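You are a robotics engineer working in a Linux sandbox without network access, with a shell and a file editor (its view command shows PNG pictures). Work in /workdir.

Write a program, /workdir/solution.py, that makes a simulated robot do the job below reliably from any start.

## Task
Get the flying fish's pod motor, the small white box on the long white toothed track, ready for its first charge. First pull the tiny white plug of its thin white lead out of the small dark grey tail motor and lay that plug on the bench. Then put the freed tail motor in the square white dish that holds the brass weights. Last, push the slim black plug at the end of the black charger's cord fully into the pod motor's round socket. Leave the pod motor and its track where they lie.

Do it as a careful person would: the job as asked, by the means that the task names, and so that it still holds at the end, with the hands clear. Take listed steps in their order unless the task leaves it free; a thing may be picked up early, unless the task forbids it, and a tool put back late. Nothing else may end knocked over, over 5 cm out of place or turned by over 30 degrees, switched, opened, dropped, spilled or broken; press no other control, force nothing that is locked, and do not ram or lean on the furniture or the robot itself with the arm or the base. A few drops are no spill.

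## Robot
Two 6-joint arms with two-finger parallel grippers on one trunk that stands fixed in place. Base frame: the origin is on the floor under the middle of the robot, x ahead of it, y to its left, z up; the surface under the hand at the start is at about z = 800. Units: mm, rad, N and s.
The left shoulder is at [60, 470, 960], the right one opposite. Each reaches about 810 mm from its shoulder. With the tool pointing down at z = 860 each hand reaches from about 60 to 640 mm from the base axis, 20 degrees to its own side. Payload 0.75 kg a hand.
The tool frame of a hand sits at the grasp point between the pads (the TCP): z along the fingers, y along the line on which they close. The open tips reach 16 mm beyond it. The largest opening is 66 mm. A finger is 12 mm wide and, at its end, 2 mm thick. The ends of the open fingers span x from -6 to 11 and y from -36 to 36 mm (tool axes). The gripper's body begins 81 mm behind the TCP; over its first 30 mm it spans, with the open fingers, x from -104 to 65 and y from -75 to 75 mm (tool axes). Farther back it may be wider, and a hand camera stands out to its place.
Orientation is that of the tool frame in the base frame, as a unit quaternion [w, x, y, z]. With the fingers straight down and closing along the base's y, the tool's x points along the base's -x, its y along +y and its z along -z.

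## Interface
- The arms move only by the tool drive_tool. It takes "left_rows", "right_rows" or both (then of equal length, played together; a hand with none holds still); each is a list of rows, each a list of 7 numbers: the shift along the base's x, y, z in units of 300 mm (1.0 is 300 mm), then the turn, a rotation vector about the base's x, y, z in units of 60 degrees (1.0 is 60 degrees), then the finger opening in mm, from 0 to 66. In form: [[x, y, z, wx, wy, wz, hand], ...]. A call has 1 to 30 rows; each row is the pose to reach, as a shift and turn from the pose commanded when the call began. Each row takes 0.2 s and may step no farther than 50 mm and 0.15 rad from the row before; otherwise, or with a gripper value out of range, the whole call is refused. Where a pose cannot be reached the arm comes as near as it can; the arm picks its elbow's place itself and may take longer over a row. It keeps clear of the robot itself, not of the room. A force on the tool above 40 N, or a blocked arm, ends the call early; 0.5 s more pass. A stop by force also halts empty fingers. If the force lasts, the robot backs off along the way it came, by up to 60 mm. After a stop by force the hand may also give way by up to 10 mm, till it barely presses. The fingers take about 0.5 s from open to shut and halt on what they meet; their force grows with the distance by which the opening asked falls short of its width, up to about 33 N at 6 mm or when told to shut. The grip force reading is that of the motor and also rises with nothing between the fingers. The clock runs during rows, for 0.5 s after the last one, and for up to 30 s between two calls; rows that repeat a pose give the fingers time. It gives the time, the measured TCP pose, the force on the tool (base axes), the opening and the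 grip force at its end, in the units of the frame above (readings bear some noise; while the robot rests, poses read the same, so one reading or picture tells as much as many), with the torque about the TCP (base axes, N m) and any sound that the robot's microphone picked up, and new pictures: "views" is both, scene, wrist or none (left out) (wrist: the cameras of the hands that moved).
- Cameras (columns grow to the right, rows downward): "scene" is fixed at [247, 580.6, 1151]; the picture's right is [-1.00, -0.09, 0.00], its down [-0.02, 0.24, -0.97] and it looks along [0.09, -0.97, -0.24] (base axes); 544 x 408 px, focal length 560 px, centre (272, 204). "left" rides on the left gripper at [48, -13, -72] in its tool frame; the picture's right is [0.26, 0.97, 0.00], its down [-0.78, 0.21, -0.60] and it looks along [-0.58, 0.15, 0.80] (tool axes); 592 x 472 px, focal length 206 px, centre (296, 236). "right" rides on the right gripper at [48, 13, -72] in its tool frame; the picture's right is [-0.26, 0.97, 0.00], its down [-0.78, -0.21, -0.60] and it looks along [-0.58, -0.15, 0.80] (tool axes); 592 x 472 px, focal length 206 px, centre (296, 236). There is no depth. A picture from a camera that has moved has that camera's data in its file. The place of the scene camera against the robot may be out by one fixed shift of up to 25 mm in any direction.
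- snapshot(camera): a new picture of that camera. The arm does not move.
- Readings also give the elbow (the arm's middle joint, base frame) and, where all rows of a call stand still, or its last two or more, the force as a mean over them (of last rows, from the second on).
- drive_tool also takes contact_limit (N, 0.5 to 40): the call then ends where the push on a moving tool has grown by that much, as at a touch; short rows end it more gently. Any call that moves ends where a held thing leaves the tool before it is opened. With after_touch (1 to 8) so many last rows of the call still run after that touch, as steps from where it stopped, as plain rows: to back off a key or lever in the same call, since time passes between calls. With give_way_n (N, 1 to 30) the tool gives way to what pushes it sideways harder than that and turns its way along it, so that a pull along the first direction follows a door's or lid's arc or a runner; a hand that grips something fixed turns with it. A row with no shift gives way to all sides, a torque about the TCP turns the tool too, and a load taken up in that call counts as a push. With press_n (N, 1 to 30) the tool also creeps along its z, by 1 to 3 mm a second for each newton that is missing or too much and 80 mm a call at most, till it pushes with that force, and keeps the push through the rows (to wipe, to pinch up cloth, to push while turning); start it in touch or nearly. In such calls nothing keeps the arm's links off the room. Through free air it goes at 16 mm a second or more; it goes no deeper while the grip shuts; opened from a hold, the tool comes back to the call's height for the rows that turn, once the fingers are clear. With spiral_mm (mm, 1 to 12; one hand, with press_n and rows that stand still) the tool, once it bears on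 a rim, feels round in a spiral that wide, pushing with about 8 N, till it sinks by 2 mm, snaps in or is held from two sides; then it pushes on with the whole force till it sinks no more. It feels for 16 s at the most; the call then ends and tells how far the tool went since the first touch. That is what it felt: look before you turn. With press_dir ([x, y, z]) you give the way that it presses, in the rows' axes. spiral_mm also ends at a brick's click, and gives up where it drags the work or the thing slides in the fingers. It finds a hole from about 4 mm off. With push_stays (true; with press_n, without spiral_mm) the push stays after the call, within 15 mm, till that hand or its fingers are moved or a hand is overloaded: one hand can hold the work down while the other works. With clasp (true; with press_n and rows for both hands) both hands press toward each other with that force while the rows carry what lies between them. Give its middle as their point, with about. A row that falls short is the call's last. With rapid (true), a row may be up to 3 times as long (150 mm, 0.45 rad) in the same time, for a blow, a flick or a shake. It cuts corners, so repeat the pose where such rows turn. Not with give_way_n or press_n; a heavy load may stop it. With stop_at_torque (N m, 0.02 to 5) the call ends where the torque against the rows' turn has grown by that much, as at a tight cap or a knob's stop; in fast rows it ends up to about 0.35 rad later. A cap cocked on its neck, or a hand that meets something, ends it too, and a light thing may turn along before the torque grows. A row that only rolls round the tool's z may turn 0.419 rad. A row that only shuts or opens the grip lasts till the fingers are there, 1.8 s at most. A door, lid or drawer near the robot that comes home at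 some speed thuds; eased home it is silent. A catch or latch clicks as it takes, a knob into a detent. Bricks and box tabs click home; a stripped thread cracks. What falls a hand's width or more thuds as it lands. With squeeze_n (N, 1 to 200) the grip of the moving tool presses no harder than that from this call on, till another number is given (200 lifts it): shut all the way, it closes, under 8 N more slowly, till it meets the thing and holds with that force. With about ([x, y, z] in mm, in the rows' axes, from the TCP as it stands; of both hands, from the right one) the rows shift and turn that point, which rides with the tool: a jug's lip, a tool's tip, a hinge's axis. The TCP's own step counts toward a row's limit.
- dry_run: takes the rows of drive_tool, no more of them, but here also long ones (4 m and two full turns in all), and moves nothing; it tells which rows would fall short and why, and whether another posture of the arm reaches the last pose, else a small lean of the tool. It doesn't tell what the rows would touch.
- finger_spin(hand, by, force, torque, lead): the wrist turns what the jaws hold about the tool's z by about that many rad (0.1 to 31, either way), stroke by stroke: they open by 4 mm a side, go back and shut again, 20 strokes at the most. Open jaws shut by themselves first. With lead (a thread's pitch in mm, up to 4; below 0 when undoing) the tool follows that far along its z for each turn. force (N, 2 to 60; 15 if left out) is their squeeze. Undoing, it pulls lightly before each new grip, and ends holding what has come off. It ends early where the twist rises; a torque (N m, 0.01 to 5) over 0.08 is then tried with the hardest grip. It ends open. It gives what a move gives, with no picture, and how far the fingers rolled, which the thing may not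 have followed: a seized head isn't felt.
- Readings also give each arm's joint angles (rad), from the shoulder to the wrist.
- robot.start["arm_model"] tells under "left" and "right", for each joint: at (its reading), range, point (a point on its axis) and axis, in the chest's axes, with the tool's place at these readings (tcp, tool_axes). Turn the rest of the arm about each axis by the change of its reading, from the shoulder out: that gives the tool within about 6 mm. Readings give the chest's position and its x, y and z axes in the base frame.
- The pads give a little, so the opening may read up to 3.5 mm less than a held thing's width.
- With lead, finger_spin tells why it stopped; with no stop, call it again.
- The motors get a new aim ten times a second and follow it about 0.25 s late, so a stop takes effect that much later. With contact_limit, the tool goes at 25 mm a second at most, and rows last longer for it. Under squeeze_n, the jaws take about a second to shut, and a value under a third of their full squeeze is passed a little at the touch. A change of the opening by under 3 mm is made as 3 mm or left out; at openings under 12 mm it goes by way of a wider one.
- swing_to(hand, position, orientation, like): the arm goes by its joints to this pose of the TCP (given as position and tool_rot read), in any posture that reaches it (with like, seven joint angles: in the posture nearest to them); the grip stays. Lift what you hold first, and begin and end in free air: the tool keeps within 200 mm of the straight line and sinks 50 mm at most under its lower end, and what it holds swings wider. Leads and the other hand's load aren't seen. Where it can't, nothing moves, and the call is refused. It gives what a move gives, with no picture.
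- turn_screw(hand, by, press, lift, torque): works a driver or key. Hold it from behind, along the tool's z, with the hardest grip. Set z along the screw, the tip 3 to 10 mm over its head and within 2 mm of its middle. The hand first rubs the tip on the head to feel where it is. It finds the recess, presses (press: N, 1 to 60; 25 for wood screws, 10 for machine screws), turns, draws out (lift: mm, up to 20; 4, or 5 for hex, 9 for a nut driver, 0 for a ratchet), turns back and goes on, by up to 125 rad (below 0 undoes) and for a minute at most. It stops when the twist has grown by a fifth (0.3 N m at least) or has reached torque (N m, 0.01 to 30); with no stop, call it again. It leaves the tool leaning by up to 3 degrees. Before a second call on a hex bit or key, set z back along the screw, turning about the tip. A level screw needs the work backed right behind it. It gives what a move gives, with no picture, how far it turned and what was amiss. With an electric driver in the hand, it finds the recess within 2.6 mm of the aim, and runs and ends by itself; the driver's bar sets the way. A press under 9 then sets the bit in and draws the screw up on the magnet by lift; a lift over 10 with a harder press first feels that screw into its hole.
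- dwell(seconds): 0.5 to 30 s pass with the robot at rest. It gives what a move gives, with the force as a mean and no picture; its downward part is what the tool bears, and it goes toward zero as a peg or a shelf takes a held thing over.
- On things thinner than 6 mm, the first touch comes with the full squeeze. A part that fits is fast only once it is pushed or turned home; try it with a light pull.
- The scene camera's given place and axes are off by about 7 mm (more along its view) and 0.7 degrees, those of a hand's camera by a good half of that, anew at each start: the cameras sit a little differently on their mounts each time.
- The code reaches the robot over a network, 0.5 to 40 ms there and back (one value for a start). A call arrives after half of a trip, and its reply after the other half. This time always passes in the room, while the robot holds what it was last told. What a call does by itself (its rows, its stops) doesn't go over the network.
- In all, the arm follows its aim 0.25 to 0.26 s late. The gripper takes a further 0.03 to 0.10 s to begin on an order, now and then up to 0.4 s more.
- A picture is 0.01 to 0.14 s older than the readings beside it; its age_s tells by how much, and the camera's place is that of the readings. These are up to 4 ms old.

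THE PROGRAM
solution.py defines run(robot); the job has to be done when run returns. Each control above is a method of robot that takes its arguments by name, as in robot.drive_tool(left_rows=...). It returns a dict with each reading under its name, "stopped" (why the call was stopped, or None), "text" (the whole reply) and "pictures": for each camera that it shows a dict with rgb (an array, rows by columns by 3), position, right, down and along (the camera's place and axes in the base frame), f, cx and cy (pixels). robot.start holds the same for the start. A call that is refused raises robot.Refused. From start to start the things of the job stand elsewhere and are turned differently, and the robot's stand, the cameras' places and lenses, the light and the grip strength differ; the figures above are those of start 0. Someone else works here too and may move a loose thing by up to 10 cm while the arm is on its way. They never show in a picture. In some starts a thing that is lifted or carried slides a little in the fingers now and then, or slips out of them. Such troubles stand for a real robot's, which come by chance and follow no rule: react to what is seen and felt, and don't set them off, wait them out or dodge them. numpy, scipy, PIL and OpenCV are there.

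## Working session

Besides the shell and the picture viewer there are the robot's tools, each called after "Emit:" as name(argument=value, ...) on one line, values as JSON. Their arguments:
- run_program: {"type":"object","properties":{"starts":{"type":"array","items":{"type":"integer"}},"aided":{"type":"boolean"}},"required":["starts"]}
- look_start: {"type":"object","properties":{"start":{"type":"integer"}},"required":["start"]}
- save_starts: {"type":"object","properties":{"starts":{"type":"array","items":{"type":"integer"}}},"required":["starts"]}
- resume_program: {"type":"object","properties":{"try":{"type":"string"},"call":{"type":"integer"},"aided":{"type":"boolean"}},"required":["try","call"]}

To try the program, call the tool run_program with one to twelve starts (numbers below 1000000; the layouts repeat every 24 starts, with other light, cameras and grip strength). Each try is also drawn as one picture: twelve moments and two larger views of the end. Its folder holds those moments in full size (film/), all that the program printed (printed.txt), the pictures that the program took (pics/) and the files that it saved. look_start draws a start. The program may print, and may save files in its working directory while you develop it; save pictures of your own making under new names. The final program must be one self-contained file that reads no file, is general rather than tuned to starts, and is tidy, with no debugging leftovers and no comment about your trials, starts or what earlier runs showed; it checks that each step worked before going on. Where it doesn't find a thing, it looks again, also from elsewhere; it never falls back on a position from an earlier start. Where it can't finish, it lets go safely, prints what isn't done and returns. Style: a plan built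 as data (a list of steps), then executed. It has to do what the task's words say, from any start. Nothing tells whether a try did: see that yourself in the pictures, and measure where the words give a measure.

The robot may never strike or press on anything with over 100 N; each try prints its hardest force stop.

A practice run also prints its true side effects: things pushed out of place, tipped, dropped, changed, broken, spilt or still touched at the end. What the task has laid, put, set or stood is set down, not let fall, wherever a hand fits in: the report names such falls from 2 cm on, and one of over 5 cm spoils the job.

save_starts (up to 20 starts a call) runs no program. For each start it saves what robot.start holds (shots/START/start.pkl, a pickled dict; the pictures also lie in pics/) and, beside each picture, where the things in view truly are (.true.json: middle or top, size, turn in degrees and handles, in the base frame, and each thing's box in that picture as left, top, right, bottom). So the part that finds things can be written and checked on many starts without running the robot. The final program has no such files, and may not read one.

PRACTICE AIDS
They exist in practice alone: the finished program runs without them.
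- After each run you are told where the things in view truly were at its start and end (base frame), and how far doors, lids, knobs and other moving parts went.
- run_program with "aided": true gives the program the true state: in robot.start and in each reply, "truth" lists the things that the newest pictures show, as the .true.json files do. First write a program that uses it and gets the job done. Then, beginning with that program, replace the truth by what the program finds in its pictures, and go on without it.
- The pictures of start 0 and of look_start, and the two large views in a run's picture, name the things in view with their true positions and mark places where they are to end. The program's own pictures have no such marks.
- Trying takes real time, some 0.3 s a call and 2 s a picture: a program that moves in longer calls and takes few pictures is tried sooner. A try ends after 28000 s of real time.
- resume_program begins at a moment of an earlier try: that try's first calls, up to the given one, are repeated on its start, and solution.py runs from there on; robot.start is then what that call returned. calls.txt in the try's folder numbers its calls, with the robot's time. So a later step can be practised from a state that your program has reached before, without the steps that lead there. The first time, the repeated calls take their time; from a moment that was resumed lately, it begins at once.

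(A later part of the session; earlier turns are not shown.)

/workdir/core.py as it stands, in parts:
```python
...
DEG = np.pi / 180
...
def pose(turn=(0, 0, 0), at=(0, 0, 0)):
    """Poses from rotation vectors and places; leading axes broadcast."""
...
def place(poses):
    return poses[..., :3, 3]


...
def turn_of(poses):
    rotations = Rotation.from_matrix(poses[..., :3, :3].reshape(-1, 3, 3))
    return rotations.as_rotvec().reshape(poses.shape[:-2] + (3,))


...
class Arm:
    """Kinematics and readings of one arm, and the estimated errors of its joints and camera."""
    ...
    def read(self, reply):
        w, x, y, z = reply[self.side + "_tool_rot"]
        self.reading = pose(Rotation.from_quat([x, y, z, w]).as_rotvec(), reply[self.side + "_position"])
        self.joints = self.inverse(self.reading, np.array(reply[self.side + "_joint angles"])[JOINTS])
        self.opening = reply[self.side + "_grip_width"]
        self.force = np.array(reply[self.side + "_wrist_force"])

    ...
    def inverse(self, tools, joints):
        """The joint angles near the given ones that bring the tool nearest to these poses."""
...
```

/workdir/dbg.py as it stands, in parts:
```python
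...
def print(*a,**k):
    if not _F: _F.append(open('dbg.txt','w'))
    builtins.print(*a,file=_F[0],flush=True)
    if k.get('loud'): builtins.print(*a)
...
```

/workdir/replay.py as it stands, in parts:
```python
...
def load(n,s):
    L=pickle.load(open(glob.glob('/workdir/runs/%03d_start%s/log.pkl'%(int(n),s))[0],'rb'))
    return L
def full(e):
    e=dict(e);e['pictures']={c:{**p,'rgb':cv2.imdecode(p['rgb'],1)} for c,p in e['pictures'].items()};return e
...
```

```bash
cd /workdir; cat src/g_worker.py src/h_steps.py; cat dbg.py exp.py mk.sh build.sh sh.py
```

```text
# ---------------------------------------------------------------- moving and looking

TRAVEL_HEIGHT = BENCH + 95
WORK_AREA = ((230, 680), (-420, 260))
ALL_YAWS = np.arange(0, 360, 8) * DEG


def lookout(x, y):
    """A pose from which the camera overlooks the bench around (x, y)."""
    return aim((x - 25, y, BENCH + 185), np.pi, -15 * DEG)


class Worker:
    """Moves the arms and keeps the world up to date."""

    def __init__(self, robot):
        self.robot = robot
        self.left, self.right = self.arms = [Arm(side, robot.start) for side in ("left", "right")]
        self.pod = Thing("pod motor", "pod", 0.6)
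        self.dish = Thing("dish", "dish", 0.55)
        self.motor = Thing("tail motor", "plugged motor", 0.46)
        self.plug = Thing("charger plug", "plug", 0.55)
        self.world = World(self.arms, [self.pod, self.dish, self.motor, self.plug])
        self.weights = []

    def take_in(self, reply):
        for arm in self.arms:
            before = arm.joints
            arm.read(reply)
            self.world.loosen(arm, JOINT_PLAY * min(1, norm(arm.joints - before) / 0.5))
            arm.lag = np.clip(arm.command - arm.joints, -DEAD_BAND, DEAD_BAND)
            arm.command = arm.joints + arm.lag
        return reply

    def drive(self, paths, **options):
        """Plays tool paths, {arm: poses}, together; gives the last reply."""
        length = max(map(len, paths.values()))
        for first in range(0, length, 28):
            indices = [*range(first, min(first + 28, length))]
            indices.append(indices[-1])
            rows = {arm.side + "_rows": arm.rows(path[np.minimum(indices, len(path) - 1)])
                    for arm, path in paths.items()}
            reply = self.take_in(self.robot.drive_tool(views="none", **rows, **options))
            if reply["stopped"] and not options:
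                raise Trouble(f"a move was stopped: {reply['stopped']}")
        return reply

    def move(self, arm, goal, step=30.0, within=4.0):
        """Goes straight to a pose and trims the place until the readings are within this distance."""
        for _ in range(4):
            self.drive({arm: arm.path(goal, step)})
            if norm(tip_of(goal) - tip_of(arm.tool)) < within:
                return
            step = min(step, 5.0)

    def travel(self, arm, goal, height=TRAVEL_HEIGHT):
        """Goes to a pose by way of a safe height for the fingertips."""
        for pose_ in (arm.tool, goal):
            rise = height - tip_of(pose_)[2]
            if rise > 3:
                self.drive({arm: arm.path(shift(z=rise) @ pose_, 25)})
        self.move(arm, goal, 25)

    def stay(self, arm, rows, views="none", **options):
        still = [[0.0] * 6 + [arm.asked_opening]] * rows
        return self.take_in(self.robot.drive_tool(views=views, **{arm.side + "_rows": still}, **options))

    def set_fingers(self, arm, opening):
        arm.asked_opening = float(np.clip(opening, 0, 66))
        self.stay(arm, 3)

    def park(self, arm):
        self.travel(arm, lookout(320, 0.6 * arm.shoulder[1]))

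    def look(self, arm, *wanted):
        """Takes a picture and learns from the things in it; gives the wanted ones that it missed."""
        self.view = View(self.stay(arm, 1, "wrist")["pictures"][arm.side])
        if not arm.calibrated:
            fingers = match_fingers(self.view, arm)
            if fingers and fingers.quality > 0.8:
                arm.mount, arm.calibrated = inv(fingers.at), True
        missed = list(wanted)
        for thing in sorted(self.world.known(), key=lambda thing: thing not in wanted):
            self.world.loosen(thing, on_surface(0.3, 0.3) * (1 if thing.holder else np.diag([0, 0, 1, 1, 1, 0])))
            if thing in wanted or self.world.in_sight(self.view, arm, thing):
                match = self.world.track(self.view, arm, thing)
                if thing.accepts(match) and (thing in wanted or match.surprise < 20):
                    self.world.learn(arm, thing, match)
                    missed = [other for other in missed if other is not thing]
        return missed

    def discover(self, arm, thing, area=WORK_AREA):
        """Searches the arm's last picture for a thing that is not where it was expected."""
        match = self.world.search(self.view, arm, thing, area, ALL_YAWS)
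        found = thing.accepts(match) and match.quality > thing.least_quality + 0.06 and match.shown > 0.7
        if found:
            self.world.adopt(arm, thing, match)
        return found

    def servo(self, arm, things, goal, within, step=6.0, tries=5):
        """Looks and moves until the fingertips are at goal(), a pose worked out from these things."""
        for attempt in range(tries + 1):
            missed = self.look(arm, *things)
            if missed:
                raise Lost(missed[0])
            miss = inv(arm.tool) @ goal()
            if norm(tip_of(miss) - TIP) < within and norm(turn_of(miss)) < 2.5 * DEG:
                return
            if attempt < tries:
                self.move(arm, goal(), step, 0.7 * within)
        if norm(tip_of(miss) - TIP) > 2 * within:
            raise Trouble(f"the {arm.side} hand does not get to its place")

    def obstacles(self, *left_out):
        blocks = {self.pod: [((-16, 25), about(28), 45), (about(11), about(175), 8)],
                  self.motor: [(about(16), about(42), 57)],
                  self.plug: [(about(5), about(21), 9)],
                  self.dish: [*[(side, about(50), DISH_RIM) for side in ((46, 50), (-50, -46))],
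                              *[(about(50), side, DISH_RIM) for side in ((46, 50), (-50, -46))],
                              *[((x - 5, x + 5), (y - 5, y + 5), 18) for x, y in self.weights]]}
        return [block(thing.at, *size) for thing in self.world.known() if thing not in left_out
                for size in blocks[thing]]

    def reach(self, arm, thing, grip, opening, within=1.5, back=(0, 0, -45)):
        """Brings the open fingers around a thing, to a tool pose given in its frame."""
        arm.asked_opening = opening
        self.travel(arm, thing.at @ grip @ shift(*back))
        self.servo(arm, [thing], lambda: thing.at @ grip @ shift(*back), 5.0, 12.0)
        self.move(arm, thing.at @ grip @ shift(*np.multiply(back, 0.1)), 8.0)
        self.servo(arm, [thing], lambda: thing.at @ grip, within, 3.0)

    def pinch(self, arm, least, most, what):
        self.set_fingers(arm, 0)
        if not least <= arm.opening <= most:
            raise Trouble(f"the {arm.side} fingers shut to {arm.opening} mm on the {what}")

    def take_along(self, arm, thing):
        """Notes that a thing now rides in the fingers, which have centred and squared it."""
        local = inv(arm.tool) @ thing.at
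        across = local[:3, 0] * np.sign(local[1, 0])
        local = pose(np.cross(across, (0, 1, 0)), TIP) @ shift(*-TIP) @ local
        local[1, 3] -= apply(local, [thing.shape.parts[0].mean(0)])[0, 1]
        self.world.assume(thing, arm.tool @ local, spread(1.5, 1.0), arm)

    def back_off(self, arm, opening, way=(0, 0, -45)):
        self.set_fingers(arm, opening)
        self.move(arm, arm.tool @ shift(*way), 8.0, 10.0)


# ---------------------------------------------------------------- the steps of the job

LOOKOUTS = [((470, 70), (490, -170)), ((350, 50), (360, -230)), ((540, 130), (450, -300)),
            ((380, 0), (300, -330))]


class Job(Worker):
    def survey(self):
        """Looks over the bench with both hands until every thing is found."""
        for spots in LOOKOUTS:
            for arm in self.arms:
                arm.asked_opening = 66.0
            self.drive({arm: arm.path(lookout(*spot), 30) for arm, spot in zip(self.arms, spots)})
            for arm in self.arms:
                self.look(arm)
                for thing in self.world.things:
                    if thing.local is None:
                        self.discover(arm, thing)
            if self.world.known() == self.world.things:
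                return
        raise Trouble("not all things were found")

    def carry_motor(self, arm, grip, goal):
        motor = self.motor
        self.reach(arm, motor, grip, MOTOR_OPENING)
        self.pinch(arm, GEARBOX_WIDTH - 5, GEARBOX_WIDTH + 3, "tail motor")
        self.take_along(arm, motor)
        tool_for = lambda height: shift(z=height) @ goal() @ inv(motor.local)
        self.travel(arm, tool_for(15), BENCH + 35)
        self.servo(arm, [motor], lambda: tool_for(15), 4.0)
        self.move(arm, tool_for(-2), 3.0, 10)
        self.world.assume(motor, upright(*place(motor.at)[:2], BENCH, yaw_of(motor.at)), on_surface(3, 2))
        self.back_off(arm, MOTOR_OPENING)
        if self.look(arm, motor):
            raise Lost(motor)

    def stage(self):
        obstacles = self.obstacles(self.motor)
        spots, free = spots_around(self.motor.at, obstacles)
        worth = np.min([free, ease(self.left, spots @ HOLDING_GRIP, MOTOR_OPENING, obstacles),
                        ease(self.right, spots @ LEAD_PLUG_GRIP, 30, obstacles)], 0)
        worth -= 0.001 * norm(place(spots) - place(self.motor.at), axis=1)
        score, arm, grip, goal = best_carry(self.arms, self.motor.at, spots, worth, obstacles)
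        print("stage", score, place(goal), yaw_of(goal) / DEG)
        self.park(self.left)
        self.carry_motor(arm, grip, lambda: goal)

    def unplug(self):
        left, right, motor = self.left, self.right, self.motor
        self.move(right, motor.at @ shift(y=-70, z=60) @ LEAD_PLUG_GRIP)
        self.reach(left, motor, HOLDING_GRIP, MOTOR_OPENING)
        self.pinch(left, GEARBOX_WIDTH - 5, GEARBOX_WIDTH + 3, "tail motor")
        self.world.loosen(motor, on_surface(2, 1.5))
        self.reach(right, motor, LEAD_PLUG_GRIP, 30, 1.2)
        self.pinch(right, 2.5, 8.5, "lead's plug")
        self.look(left, motor)
        self.move(right, motor.at @ shift(y=-PULL_LENGTH) @ inv(motor.at) @ right.tool, 3.0)
        motor.shape = SHAPES["motor"]
        self.look(left, motor)
        self.look(right, motor)
        self.move(right, shift(z=BENCH + 3.5 - tip_of(right.tool)[2]) @ right.tool, 3.0, 2.0)
        self.back_off(right, 22)
        self.look(right, motor)
        self.back_off(left, MOTOR_OPENING)
        self.look(left, motor)



# ================= DEBUG =================
import pickle,time,traceback
np.set_printoptions(precision=1,suppress=True,linewidth=220)
import builtins
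_F=[]
def print(*a,**k):
    if not _F: _F.append(open('dbg.txt','w'))
    builtins.print(*a,file=_F[0],flush=True)
    if k.get('loud'): builtins.print(*a)
LOG=[];STATE=dict(n=0,items=[],line='',t0=time.time())
def _overlay(view,items):
    o=cv2.resize(view.rgb[:340,96:496,::-1],None,fx=2,fy=2,interpolation=cv2.INTER_CUBIC);o=(255*(np.clip(o,0,255)/255)**.75).astype('u1');off=np.array([96,0]);s=2
    for shape,at,ok in items:
        _,px,n,t,wt=view.edges(shape,at)
        for p,ww in list(zip((px-off)*s+.5,wt))[::2]:
            if ww>0 and abs(p).max()<5000: cv2.circle(o,(int(p[0]*8),int(p[1]*8)),4,(0,255,0) if ok else (0,0,255),-1,cv2.LINE_AA,3)
    return o
class Rec:
    def __init__(s,r): s.r=r;s.start=r.start;s.Refused=r.Refused;s.keep('start',{},r.start)
    def keep(s,name,kw,o):
        e={k:v for k,v in o.items() if k!='pictures'};e['pictures']={c:{k:(cv2.imencode('.png',v)[1] if k=='rgb' else v) for k,v in p.items()} for c,p in o.get('pictures',{}).items()};LOG.append((name,kw,e))
    def __getattr__(s,name):
        def f(**kw):
            o=getattr(s.r,name)(**kw);s.keep(name,kw,o)
            if o.get('stopped') or 'reach' in o['text'] or o.get('sound') or 'heard' in o['text']: print('   !',len(LOG)-1,o.get('stopped'),[l for l in o['text'].split('\n') if not l.startswith(('left','right','chest','clock'))])
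            return o
        return f
VERBOSE=True
def _wrap(cls,name):
    def deco(f):
        old=getattr(cls,name);setattr(cls,name,lambda *a,**k:f(old,*a,**k))
    return deco
@_wrap(Worker,'drive')
def _(old,s,paths,**k):
    o=old(s,paths,**k)
    for a,p in paths.items():
        if VERBOSE: print('%3d mv %s n%d t%.0f'%(len(LOG)-1,a.side[0],len(p),o['clock']),tip_of(a.tool),'err',tip_of(a.tool)-tip_of(p[-1]),turn_of(a.tool@inv(p[-1]))/DEG,'F',a.force.round(),'w',a.opening)
    return o
@_wrap(Worker,'set_fingers')
def _(old,s,a,w):
    old(s,a,w);print('%3d fingers %s %.0f ->'%(len(LOG)-1,a.side[0],w),a.opening,LOG[-1][2][a.side+'_grip_force'],tip_of(a.tool),'F',a.force.round())
@_wrap(World,'track')
def _(old,s,v,a,t):
    g,_,d=s.expect(a,t);m=old(s,v,a,t);LOG[-1][2].setdefault('tracks',[]).append(dict(name=t.name,side=a.side,shape=[k for k in SHAPES if SHAPES[k] is t.shape][0],guess=g,doubt=d,free=np.packbits(v.free>0),at=m and m.at,q=m and m.quality,ok=t.accepts(m),held=t.holder and t.holder.side,cam=a.camera,tool=a.tool))
    if m:
        e=twist_of(inv(g)@m.at);STATE['line']+=' | %s d%.0f q%.2f s%.2f e%.1f/%.1f m%.0f%s'%(t.name[:4],norm(place(g)),m.quality,m.shown,norm(e[3:]),norm(e[:3])/DEG,m.surprise,'' if t.accepts(m) else ' X');STATE['items'].append((t.shape,m.at,t.accepts(m)))
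    else: STATE['line']+=' | %s none'%t.name[:4]
    return m
@_wrap(World,'search')
def _(old,s,v,a,t,*r):
    m=old(s,v,a,t,*r);print('    search',t.name,m and ('q%.2f s%.2f m%.0f'%(m.quality,m.shown,m.surprise),place(a.camera@m.at),round(yaw_of(a.camera@m.at)/DEG)));return m
@_wrap(Worker,'look')
def _(old,s,a,*w,**k):
    STATE.update(items=[],line='');r=old(s,a,*w,**k);n=len(LOG)-1;print('%3d look %s'%(n,a.side[0])+STATE['line'])
    o=_overlay(s.view,STATE['items']);cv2.putText(o,'%d %s'%(n,a.side[0]),(4,24),0,.8,(0,255,255),2);cv2.imwrite('o%03d.jpg'%n,o);return r
def finish(job):
    for t in job.world.known(): print('est',t.name,place(t.at),round(yaw_of(t.at)/DEG,1))
    print('offsets',[a.offsets/DEG for a in job.arms],'calls',len(LOG),'real',round(time.time()-STATE['t0']))
    pickle.dump(LOG,open('log.pkl','wb'))
def run(robot):
    job=Job(Rec(robot))
    try:
        job.survey();job.stage();job.unplug()
    except Exception: print(traceback.format_exc()[-500:],loud=True)
    finish(job)
#!/bin/bash
cd /workdir; ./build.sh; cat core.py dbg.py ${1:-exp.py} > solution.py; python3 -c "import solution"
#!/bin/bash
cd /workdir; cat src/[a-y]_*.py > core.py
import sys,glob
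from mont import *
d=glob.glob('runs/%03d_start%s'%(int(sys.argv[1]),sys.argv[2]))[0];F=sorted(glob.glob(d+'/o*.jpg'))
if len(sys.argv)>3:
    a=sys.argv[3]
    if '-' in a: lo,hi=map(int,a.split('-'));F=[f for f in F if lo<=int(f[-7:-4])<=hi]
    else: F=[f for f in F if int(f[-7:-4]) in map(int,a.split(','))]
n=len(F);c=2 if n<=4 else 3 if n<=9 else 4
mont(F[:16],c,'v/a.png',min(1,1600/c/800))
```

View /workdir/start0/pics/000_scene.png

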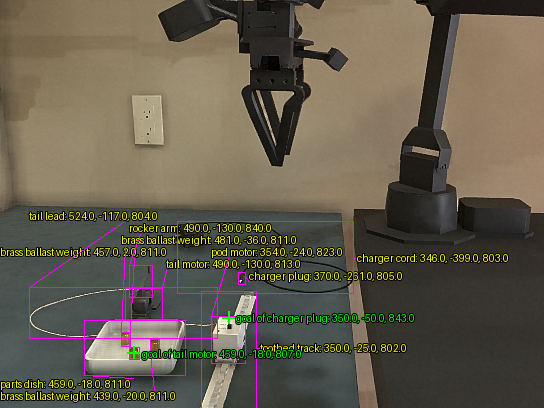

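```bash
cd /workdir; ls runs runs/008_start1 | head -60; cat runs/008_start1/dbg.txt; cat replay.py
```

```text
runs:
003_start0
004_start0
004_start1
005_start0
006_start1
007_start1
008_start1
999_start0

runs/008_start1:
calls.txt
dbg.txt
film
film.png
log.pkl
o002.jpg
o003.jpg
o005.jpg
o006.jpg
o012.jpg
o015.jpg
o020.jpg
o022.jpg
o027.jpg
o031.jpg
o039.jpg
o041.jpg
o044.jpg
o049.jpg
o054.jpg
o057.jpg
o059.jpg
o064.jpg
pics
printed.txt
solution.py
  1 mv l n6 t2 [445.3  70.7 980.3] err [ 0.3  0.7 -4.7] [ 0.1  0.4 -0.5] F [-15.  18.  -6.] w 65.9
  1 mv r n7 t2 [ 464.1 -171.6  980.1] err [-0.9 -1.6 -4.9] [-0.6  0.6  0.2] F [-15. -12.  -5.] w 65.9
  2 look l
    search pod motor ('q0.39 s0.76 m4', array([528.4, 196.2, 825.9]), -97)
    search dish ('q0.84 s1.00 m1', array([451. ,  71.4, 799.7]), -170)
    search tail motor ('q0.62 s1.00 m1', array([475.5, -82.1, 801.5]), -5)
    search charger plug ('q0.50 s1.00 m0', array([ 481.5, -137.4,  800. ]), 172)
  3 look r | tail d266 q0.64 s1.00 e16.1/7.8 m5
    search pod motor ('q0.24 s0.89 m0', array([598.5,   4.9, 800. ]), 64)
    search charger plug ('q0.43 s1.00 m0', array([ 493.5, -386.3,  800.1]), -60)
  4 mv l n5 t16 [327.1  50.6 981.1] err [ 2.1  0.6 -3.9] [ 0.5 -0.3  0. ] F [ 11. -20.   3.] w 65.9
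  4 mv r n5 t16 [ 336.6 -230.2  985. ] err [ 1.6 -0.2  0. ] [ 0.2 -0.1  0.5] F [11. 10.  5.] w 65.9
  5 look l | dish d329 q0.74 s1.00 e6.2/0.4 m1
    search pod motor ('q0.92 s1.00 m2', array([348.5,  33.5, 802. ]), -1)
    search charger plug ('q0.78 s1.00 m0', array([ 365.3, -198.7,  800.2]), -2)
  6 look r | tail d358 q0.62 s0.60 e5.0/0.7 m2 | char d265 q0.69 s1.00 e4.8/0.9 m2
stage 0.9117968505802564 [472.8 -44.7 800. ] 14.19056449478572
  7 mv l n10 t24 [295.4 281.8 996.6] err [ 0.4 -0.2 11.6] [-1.1 -0.1  0.1] F [  9. -10.   4.] w 65.9
  8 mv l n3 t26 [294.1 283.6 988.6] err [-0.9  1.6  3.6] [-0.7 -0.4  0. ] F [2. 0. 6.] w 65.9
  9 mv l n1 t26 [294.1 282.6 985.1] err [-0.9  0.6  0.1] [-0.1 -0.2 -0. ] F [-5.  8. -5.] w 65.9
 10 mv r n26 t32 [484.5 -95.8 888.5] err [-3.  -2.8 -6.5] [-2.5  0.5 -0.7] F [1. 2. 5.] w 45.9
 11 mv r n2 t34 [487.1 -93.3 854.7] err [-0.5 -0.3 -3. ] [-0.   0.5 -0.2] F [4. 3. 7.] w 45.9
 12 look r | tail d143 q0.56 s1.00 e4.7/1.4 m3 | pod  d242 q0.52 s0.61 e3.0/1.6 m9 X
 13 mv r n6 t37 [484.2 -78.  814.6] err [-2.3  0.3 -6.1] [ 0.1  0.8 -0.3] F [-17. -12.   3.] w 45.9
 14 mv r n2 t38 [485.9 -76.5 818.1] err [-0.6  1.8 -2.5] [0.1 0.2 0.2] F [-10.  -6.  -4.] w 45.9
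 15 look r | tail d108 q0.52 s1.00 e1.1/1.3 m6
 16 mv r n1 t40 [489.4 -75.6 817. ] err [ 0.7 -0.9  0.4] [-0.1 -0.5  0. ] F [-19. -14.   2.] w 45.9
 17 mv r n1 t41 [489.1 -73.4 816.2] err [ 0.4  1.2 -0.4] [ 0.2  0.1 -0. ] F [-18. -13.   2.] w 45.9
 18 mv r n1 t42 [490.1 -74.  816.9] err [1.4 0.6 0.3] [ 0.   0.  -0.2] F [11.  8. -3.] w 45.9
 19 mv r n1 t43 [489.1 -73.  816.7] err [0.4 1.7 0.1] [-0.1 -0.3 -0.1] F [14. 10. -2.] w 45.9
 20 look r | tail d106 q0.56 s1.00 e0.3/0.2 m0
 21 mv r n1 t45 [489.  -74.4 815.8] err [ 0.1  0.  -0.8] [0.  0.1 0.2] F [15. 12. -3.] w 45.9
 22 look r | tail d105 q0.59 s1.00 e0.2/0.2 m0
 23 fingers r 0 -> 21.1 33.3 [488.4 -74.8 815.8] F [4. 5. 0.]
 24 mv r n1 t48 [486.4 -75.7 827. ] err [-2.  -0.9 -8. ] [-0.4  0.7  0.4] F [-2. -0. -9.] w 21.1
 25 mv r n3 t49 [473.5 -45.2 842.7] err [ 0.6 -0.2  7.7] [ 0.9  0.1 -0.4] F [-20. -17.  -0.] w 21.1
 26 mv r n1 t50 [472.1 -43.7 831.8] err [-0.8  1.3  1.1] [ 0.2 -0.3  0.4] F [-20. -16.   1.] w 21.1
 27 look r | tail d105 q0.57 s0.83 e0.6/0.8 m1
 28 mv r n7 t53 [473.1 -43.7 816.1] err [-0.2  1.3  2.4] [0.5 0.2 0.1] F [7. 5. 8.] w 21.1
 29 fingers r 46 -> 46.2 0.0 [472.6 -45.5 812.4] F [-8. -5.  3.]
 30 mv r n6 t56 [475.3 -65.3 844.1] err [-1.4 -1.5 -9.2] [-0.7  0.7  0.1] F [16. 12. -6.] w 46.2
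 31 look r | tail d134 q0.53 s1.00 e1.1/2.7 m6
 32 mv r n4 t59 [ 504.  -148.2  873.6] err [2.  2.4 2. ] [ 0.4  0.2 -0.1] F [21.  9. -4.] w 46.2
 34 mv l n30 t67 [463.5 -23.9 885.6] err [-1.6 -2.3 -9.4] [ 0.7 -0.  -0.3] F [-14.  16.   1.] w 45.9
 35 mv l n2 t68 [464.7 -23.2 845.9] err [-0.3 -1.7 -8.8] [0.2 0.3 0.2] F [ 1. -2.  6.] w 45.9
 36 mv l n2 t69 [465.3 -20.5 844.6] err [  0.3   1.  -10.1] [0.6 0.7 0.2] F [ 11. -12.  -2.] w 45.9
 37 mv l n3 t70 [464.  -21.6 844.8] err [-1.1 -0.1 -9.9] [ 0.7  0.3 -0.2] F [ 18. -17.  -4.] w 45.9
 38 mv l n2 t71 [464.3 -21.7 852.9] err [-0.8 -0.1 -1.9] [0.  0.5 0. ] F [ 17. -18.  -6.] w 45.9
 39 look l | tail d158 q0.56 s1.00 e3.9/1.0 m2 | dish d178 q0.75 s0.60 e2.9/0.8 m3 | char d265 q0.54 s1.00 e3.2/0.6 m5 X
 40 mv l n1 t74 [465.4 -21.5 855.8] err [-0.1 -0.5  0.9] [-0.2 -0.1 -0.1] F [ 3. -2. -8.] w 45.9
 41 look l | tail d161 q0.55 s1.00 e0.6/0.2 m1 | dish d181 q0.75 s0.62 e0.4/0.3 m1 | char d271 q0.51 s1.00 e3.3/0.9 m5 X
 42 mv l n6 t77 [469.7 -42.3 832. ] err [-1.3 -1.  11.6] [-0.8 -0.8 -0.4] F [-15.  17.   3.] w 45.9
 43 mv l n3 t78 [472.4 -41.  820.3] err [ 1.4  0.3 -0.1] [ 0.  -0.3  0.3] F [-18.  18.   4.] w 45.9
 44 look l | tail d122 q0.52 s1.00 e1.2/0.2 m1 | char d241 q0.49 s1.00 e4.2/0.7 m7 X
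 45 mv l n2 t80 [471.  -45.7 816.4] err [-0.7 -1.9 -0.2] [0.1 0.1 0.2] F [-5.  6.  4.] w 45.9
 46 mv l n1 t81 [471.6 -44.6 814.6] err [-0.2 -0.9 -2. ] [-0.2  0.2  0. ] F [ 14. -15.  -1.] w 45.9
 47 mv l n1 t82 [470.4 -43.7 813.1] err [-1.3  0.  -3.5] [0.1 0.3 0.2] F [ 14. -15.  -5.] w 45.9
 48 mv l n2 t83 [472.1 -43.5 816.2] err [ 0.3  0.2 -0.4] [0.3 0.1 0. ] F [-6.  4. -6.] w 45.9
 49 look l | tail d118 q0.54 s1.00 e0.3/0.3 m1
 50 fingers l 0 -> 21.1 32.7 [472.8 -43.8 817.8] F [ 7. -6. -1.]
 51 mv r n1 t86 [ 501.6 -149.3  895.5] err [-1.6 -0.5  0.5] [0.1 0.2 0.2] F [-4. -1. -9.] w 30.0
 52 mv r n2 t88 [ 488.1 -106.8  901.2] err [-0.7 -0.7  6.2] [ 0.1 -0.5 -0.1] F [-18. -11.  -1.] w 30.0
 53 mv r n3 t89 [ 488.4 -107.2  852.1] err [-0.5 -1.   2.5] [-0.  -0.5 -0.2] F [6. 3. 5.] w 30.0
 54 look r | tail d158 q0.56 s0.77 e4.3/2.3 m6
 55 mv r n1 t91 [ 486.3 -107.   844.4] err [-4.3 -1.4 -5.1] [-0.3  0.6 -0.1] F [-20. -10.   1.] w 30.0
 56 mv r n2 t92 [ 490.9 -105.4  848.6] err [ 0.3  0.2 -0.8] [-0.3  0.5  0.3] F [-20. -11.   1.] w 30.0
 57 look r | tail d155 q0.57 s0.75 e0.4/0.4 m0
 58 mv r n5 t95 [485.4 -84.1 814.3] err [ 0.9  0.5 -1.1] [ 0.1 -0.   0.1] F [-9. -6.  4.] w 30.0
 59 look r | tail d114 q0.50 s0.67 e2.2/0.5 m2
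 60 mv r n1 t97 [485.4 -82.1 812.6] err [1.4 0.2 1. ] [ 0.1 -0.2 -0. ] F [-2. -2.  4.] w 30.0
 61 mv r n1 t98 [485.1 -81.1 812.4] err [1.1 1.2 0.8] [ 0.1 -0.3 -0.1] F [9. 5. 0.] w 30.0
 62 mv r n1 t99 [484.1 -82.2 810.8] err [ 0.1  0.1 -0.8] [ 0.  -0.3  0.1] F [12.  8. -1.] w 30.0
 63 mv r n1 t100 [484.2 -82.4 810.8] err [ 0.2 -0.1 -0.8] [ 0.  -0.3  0.1] F [-6. -2. -0.] w 30.0
 64 look r | tail d110 q0.45 s0.69 e0.7/1.5 m9 X
ug()
                             ~~~~~~~~~~^^
  File "solution.py", line 989, in unplug
    self.reach(right, motor, LEAD_PLUG_GRIP, 30, 1.2)
    ~~~~~~~~~~^^^^^^^^^^^^^^^^^^^^^^^^^^^^^^^^^^^^^^^
  File "solution.py", line 916, in reach
    self.servo(arm, [thing], lambda: thing.at @ grip, within, 3.0)
    ~~~~~~~~~~^^^^^^^^^^^^^^^^^^^^^^^^^^^^^^^^^^^^^^^^^^^^^^^^^^^^
  File "solution.py", line 891, in servo
    raise Lost(missed[0])
<run_path>.Lost: the tail motor is not where it was expected

est pod motor [350.6  30.8 800.1] -0.0
est dish [457.8  81.8 799.7] -166.1
est tail motor [472.9 -43.4 800.1] 15.8
est charger plug [ 369.9 -203.8  800. ] -1.0
offsets [array([ 0.5,  0.1,  0.3, -3.6,  1.1,  5. ]), array([ 0.2,  0.3, -1.1,  1. ,  0.5,  2.7])] calls 65 real 74
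import sys,glob,pickle,os,cv2,numpy as np
def load(n,s):
    L=pickle.load(open(glob.glob('/workdir/runs/%03d_start%s/log.pkl'%(int(n),s))[0],'rb'))
    return L
def full(e):
    e=dict(e);e['pictures']={c:{**p,'rgb':cv2.imdecode(p['rgb'],1)} for c,p in e['pictures'].items()};return e
class Fake:
    class Refused(Exception): pass
    def __init__(s,L): s.L=L;s.i=0;s.start=full(L[0][2])
    def __getattr__(s,n):
        def f(**k): s.i+=1;e=full(s.L[s.i][2]);e.pop('tracks',0);return e
        return f
if __name__=='__main__':
    L=load(*sys.argv[1:3]);sys.path.insert(0,'/workdir');import solution
    os.makedirs('/workdir/runs/999_start0',exist_ok=True);os.chdir('/workdir/runs/999_start0')
    for f in glob.glob('*.jpg'): os.remove(f)
    solution.run(Fake(L))
```

```bash
cd /workdir; cat > lag1.py <<'E'
import sys
from core import *
from replay import load,full
np.set_printoptions(precision=1,suppress=True,linewidth=220)
L=load(*sys.argv[1:3]);st=full(L[0][2])
for side in ('right','left'):
    a=Arm(side,st);cmd=a.reading.copy();q0=a.joints.copy();c0=q0.copy()
    print(side)
    for i,(n,kw,e) in enumerate(L[1:],1):
        rows=kw.get(side+'_rows')
        if rows is None: continue
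        r=np.array(rows[-1]);new=pose(r[3:6]*60*DEG)@pose(turn_of(cmd));new[:3,3]=place(cmd)+r[:3]*300;cmd=new
        a.read(e);c=a.inverse(cmd,a.joints)
        print('%3d n%2d'%(i,len(rows)),'dc',np.round((c-c0)*1e3).astype(int),'dq',np.round((a.joints-q0)*1e3).astype(int),'lag',np.round((c-a.joints)*1e3).astype(int),place(cmd)-place(a.reading))
        q0=a.joints.copy();c0=c
E
python3 lag1.py 8 1
```

```text
right
  1 n 8 dc [-160  359 -136 -179 -427 -127] dq [-158  350 -125 -176 -419 -128] lag [ -2   8 -11  -3  -8   2] [ 4.1  1.6 -0.1]
  3 n 1 dc [0 0 0 0 0 0] dq [-1  3 -6  1 -3  1] lag [ 0  5 -5 -4 -5  1] [ 2.3  0.8 -0.7]
  4 n 6 dc [ 127 -489  622  -72 -138   99] dq [ 118 -468  613  -67 -142   84] lag [  8 -16   3  -9  -2  17] [-1.6  0.4  5. ]
  6 n 1 dc [0 0 0 0 0 0] dq [ 3 -3  4 -2 -2  4] lag [  5 -13   0  -7   0  12] [-0.6  0.3  5.1]
 10 n27 dc [-229  732 -681  589  -54 1194] dq [-215  706 -675  550  -46 1226] lag [ -9  13  -7  33  -8 -19] [ 2.8  2.3 -2.8]
 11 n 3 dc [ -12   44   56   69 -101  -92] dq [ -14   43   55   71 -101  -87] lag [ -7  14  -5  30  -8 -24] [ 2.3  1.9 -3.8]
 12 n 1 dc [0 0 0 0 0 0] dq [ 0  1 -1 -1  2  1] lag [ -7  13  -4  31 -10 -24] [ 2.4  2.1 -3.5]
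 13 n 7 dc [ 31  97 -45  16 -72 -34] dq [ 27 100 -25  20 -77 -31] lag [ -3  11 -24  26  -5 -28] [5.2 5.9 3.2]
 14 n 3 dc [ -3 -29  -5 -10   8   0] dq [  2  -1 -10  -7   5  -4] lag [ -8 -17 -19  22  -1 -24] [ 8.2  4.  17.2]
 15 n 1 dc [0 0 0 0 0 0] dq [ 0  1 -4 -2  4  2] lag [ -8 -18 -14  24  -6 -26] [ 8.   3.9 16.9]
 16 n 2 dc [ -2  34 -16  -7  11  23] dq [-1  1 -1 -9 -2 16] lag [ -9  15 -30  26   8 -19] [6.1 3.4 2.4]
 17 n 2 dc [ 3  5 -7  6  8  2] dq [  0   9 -14   8  11   2] lag [ -6  10 -23  23   5 -18] [4.6 3.4 2.9]
 18 n 2 dc [ -1 -29  13  -6  -8   0] dq [ 0 -1 -1 -5  1  6] lag [ -7 -18  -9  23  -3 -24] [ 5.8  3.1 14.7]
 19 n 2 dc [ 4 -4  8  6 -3 -6] dq [ 4 -2  4 -4 -6  1] lag [ -7 -20  -5  33   1 -32] [ 3.7  3.6 14.8]
 20 n 1 dc [0 0 0 0 0 0] dq [ 0  1 -3  1  4  0] lag [ -7 -21  -3  32  -3 -31] [ 3.8  3.6 14.8]
 21 n 2 dc [-5 -3  6  3 -1 -4] dq [-4  0  2  3  2 -8] lag [ -8 -24   1  31  -5 -28] [ 4.4  2.8 15.7]
 22 n 1 dc [0 0 0 0 0 0] dq [ 1 -1  2 -3 -2  3] lag [ -9 -23  -1  34  -4 -31] [ 4.5  3.  15.8]
 23 n 3 dc [0 0 0 0 0 0] dq [-1 -1  3  3  0 -2] lag [ -8 -22  -4  31  -3 -28] [ 4.9  3.3 15.7]
 24 n 2 dc [  0 -30 -26 -17  46  26] dq [ -1 -14 -15  -9  42  13] lag [ -8 -37 -15  23   0 -15] [ 8.1  4.8 27.7]
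 25 n 4 dc [  44  117 -192   17  169 -166] dq [  37   68 -178   21  159 -163] lag [  0  12 -29  19  10 -18] [2.  5.7 3.5]
 26 n 2 dc [  5  20  -2 -12 -17  -5] dq [  8  18  -2 -11 -12  -9] lag [ -3  14 -29  19   4 -14] [3.9 4.9 2.5]
 27 n 1 dc [0 0 0 0 0 0] dq [ 0  1 -2  0  2 -2] lag [ -3  12 -27  19   3 -12] [3.8 4.7 2.5]
 28 n 8 dc [ -6  14  51  20 -59 -21] dq [ -4  13  34  24 -54 -19] lag [ -5  13 -10  15  -1 -14] [ 2.   0.7 -3.6]
 29 n 3 dc [0 0 0 0 0 0] dq [ 0  1 10 -4 -8  0] lag [ -5  13 -20  19   7 -14] [ 2.5  2.4 -0. ]
 30 n 7 dc [ -33 -113   26  -15   74    3] dq [-32 -70  19 -14  75   0] lag [ -6 -30 -12  18   6 -11] [ 5.1  3.1 22.4]
 31 n 1 dc [0 0 0 0 0 0] dq [0 0 0 0 0 0] lag [ -6 -30 -13  18   5 -11] [ 5.1  3.2 22.3]
 32 n 5 dc [-218 -112  170  192   51 -342] dq [-218 -106  155  189   50 -335] lag [ -6 -36   2  21   6 -18] [ 1.7  1.  20.3]
 51 n 2 dc [  0 -31 -32 -12  44  34] dq [ -2 -35 -11  -4  41  25] lag [ -4 -31 -19  14  10  -8] [ 4.6  2.4 23.7]
 52 n 3 dc [ 93  54 -50 -19 -34  89] dq [ 90  10 -43 -20 -31  92] lag [ -1  12 -26  15   7 -11] [3.3 4.4 2.8]
 53 n 4 dc [ -6  72  63  34 -92 -78] dq [   0   61   60   28 -100  -72] lag [ -6  23 -22  21  14 -16] [ 2.2  1.5 -3.7]
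 54 n 1 dc [0 0 0 0 0 0] dq [ 0  0  2  0 -2  1] lag [ -6  23 -24  21  16 -17] [ 2.3  1.6 -3.4]
 55 n 2 dc [ -6  34 -36  19  22  28] dq [ -4  32 -15  21  14  19] lag [ -8  25 -46  18  24  -8] [6.6 3.  1.6]
 56 n 3 dc [ -2   3 -23  -6   9   3] dq [ -2  13 -39  -7  25   8] lag [ -8  16 -30  19   8 -14] [6.3 2.2 2.1]
 57 n 1 dc [0 0 0 0 0 0] dq [ 1 -1  0 -2 -1  3] lag [ -8  17 -29  21  10 -17] [6.1 2.1 1.8]
 58 n 6 dc [ 46  69  -1  23 -85 -19] dq [ 40  66  -1  24 -82 -19] lag [ -3  19 -29  20   7 -18] [ 4.   4.5 -0. ]
 59 n 1 dc [0 0 0 0 0 0] dq [0 0 0 0 0 0] lag [ -3  18 -29  20   7 -18] [4.  4.4 0.1]
 60 n 2 dc [ 2 -4  7  6 -5  7] dq [ 1  1 -1  4 -3  2] lag [ -2  14 -21  22   5 -13] [2.6 4.4 0.6]
 61 n 2 dc [  1 -13   5   1  -1  -5] dq [ 2 -1  2  1 -5  1] lag [ -3   1 -18  22   9 -20] [3.  4.1 6.7]
 62 n 2 dc [-6 -3  3  0  8 -1] dq [-1 -1  7  0 -2 -6] lag [ -8  -1 -22  22  20 -15] [4.2 2.  9.1]
 63 n 2 dc [ -1   6 -14  -4   6   6] dq [0 0 0 0 0 0] lag [ -8   6 -36  18  26  -8] [6.1 2.7 9.4]
 64 n 1 dc [0 0 0 0 0 0] dq [-1  1 -2  1  2 -1] lag [ -8   5 -34  16  24  -8] [6.  2.7 9.3]
left
  1 n 8 dc [-188  286 -245 -206 -217 -185] dq [-189  272 -225 -197 -223 -191] lag [  1  14 -20 -10   6   7] [ 2.9 -1.1 -1.1]
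  2 n 1 dc [0 0 0 0 0 0] dq [ 1  0  1 -2 -1  3] lag [  0  15 -21  -8   8   4] [ 2.8 -1.  -1.2]
  4 n 6 dc [ 235 -251  364   -9 -101  221] dq [ 232 -212  349  -14  -97  218] lag [  4 -24  -6  -3   4   6] [-1.3 -0.2 13.9]
  5 n 1 dc [0 0 0 0 0 0] dq [ 0 -1  1  0  0  0] lag [  4 -24  -6  -3   4   6] [-1.2 -0.3 13.8]
  7 n11 dc [-320 -700  851   57 -229 -316] dq [-323 -714  828   66 -208 -325] lag [  6 -10  16 -12 -17  15] [-0.7  0.8 -1.5]
  8 n 4 dc [ 11  30  24 -18 -24  17] dq [  6  -1  29 -14 -26  12] lag [ 11  21  11 -16 -15  20] [ 0.6 -1.3 -9. ]
  9 n 2 dc [  4  18 -14  -4   8   4] dq [ 7 12  1 -7 -2  8] lag [  8  28  -4 -14  -5  17] [ 2.4 -2.6 -6.5]
 33 n29 dc [  -31   979 -1001   580  -183  1466] dq [ -17  993 -996  529 -172 1517] lag [ -6  14  -9  38 -17 -34] [ 3.2 -4.7 -1.5]
 34 n 3 dc [  24   38  -23    9 -129  105] dq [  24   36  -14    3 -132  107] lag [ -7  15 -18  43 -14 -36] [ 4.1 -5.6  1. ]
 35 n 3 dc [ -7  48  64  47 -91 -59] dq [ -4  49  50  42 -95 -47] lag [-10  15  -4  48 -10 -48] [ 2.6 -1.4 -4.4]
 36 n 3 dc [ -3 -30   7   0   8  -4] dq [-5  1  0  0  9  0] lag [ -8 -16   3  49 -11 -52] [ 2.8 -3.  12.8]
 37 n 4 dc [  6 -19   5   1  -8  -4] dq [ 4 -1  1 -5 -2 -4] lag [ -6 -34   7  54 -17 -52] [ 2.7 -5.1 23.2]
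 38 n 3 dc [ -6 -17   3   4   8   7] dq [ -3 -14   2  10   6   0] lag [ -9 -38   8  47 -15 -45] [ 3.9 -2.9 24.5]
 39 n 1 dc [0 0 0 0 0 0] dq [0 0 0 0 0 0] lag [ -9 -37   8  47 -15 -45] [ 3.9 -3.  24.4]
 40 n 2 dc [-14   1 -24  27  17 -31] dq [-13  -2  -7  25   9 -31] lag [-10 -35  -9  50  -7 -45] [ 5.6 -4.8 28.9]
 41 n 1 dc [0 0 0 0 0 0] dq [ 0  0 -2 -1  2  1] lag [-10 -34  -7  50  -8 -46] [ 5.5 -4.7 28.4]
 42 n 7 dc [  24  146 -102  -10  -27   20] dq [ 20  95 -90  -2 -25   9] lag [ -5  17 -19  42 -10 -35] [ 3.4 -5.  -0.5]
 43 n 4 dc [ -6  27 -20  -8  10  14] dq [ -2  28 -19 -15   3  21] lag [ -9  17 -20  48  -4 -41] [ 4.2 -3.4 -0.3]
 44 n 1 dc [0 0 0 0 0 0] dq [ 0  0 -1  0  0  0] lag [ -9  17 -20  48  -4 -41] [ 4.1 -3.4 -0.3]
 45 n 3 dc [ 10  17 -18   3   4   7] dq [  8  22 -29  -4  10  15] lag [ -8  12  -9  56  -9 -48] [ 2.  -3.9 -0.2]
 46 n 2 dc [ -6 -29  13   8  -7 -14] dq [ -5   1   7  16  -7 -18] lag [ -9 -18  -4  48 -10 -45] [ 5.  -4.  16.9]
 47 n 2 dc [ 6 -6  3 -9  8  7] dq [ 2 -2  7 -6 -2  7] lag [ -5 -22  -8  46   1 -45] [ 2.3 -5.7 19.9]
 48 n 3 dc [ -6  -3 -16  -2   5  -6] dq [ -1   0 -12  -9  12   4] lag [-10 -24 -12  53  -7 -55] [ 6.2 -5.8 24.2]
 49 n 1 dc [0 0 0 0 0 0] dq [ 0  0 -1  0  1  1] lag [-10 -24 -11  53  -8 -55] [ 6.  -5.8 23.8]
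 50 n 3 dc [0 0 0 0 0 0] dq [-2 -1 -1  7  0 -7] lag [ -8 -24 -10  46  -8 -48] [ 5.5 -5.7 22.8]
```

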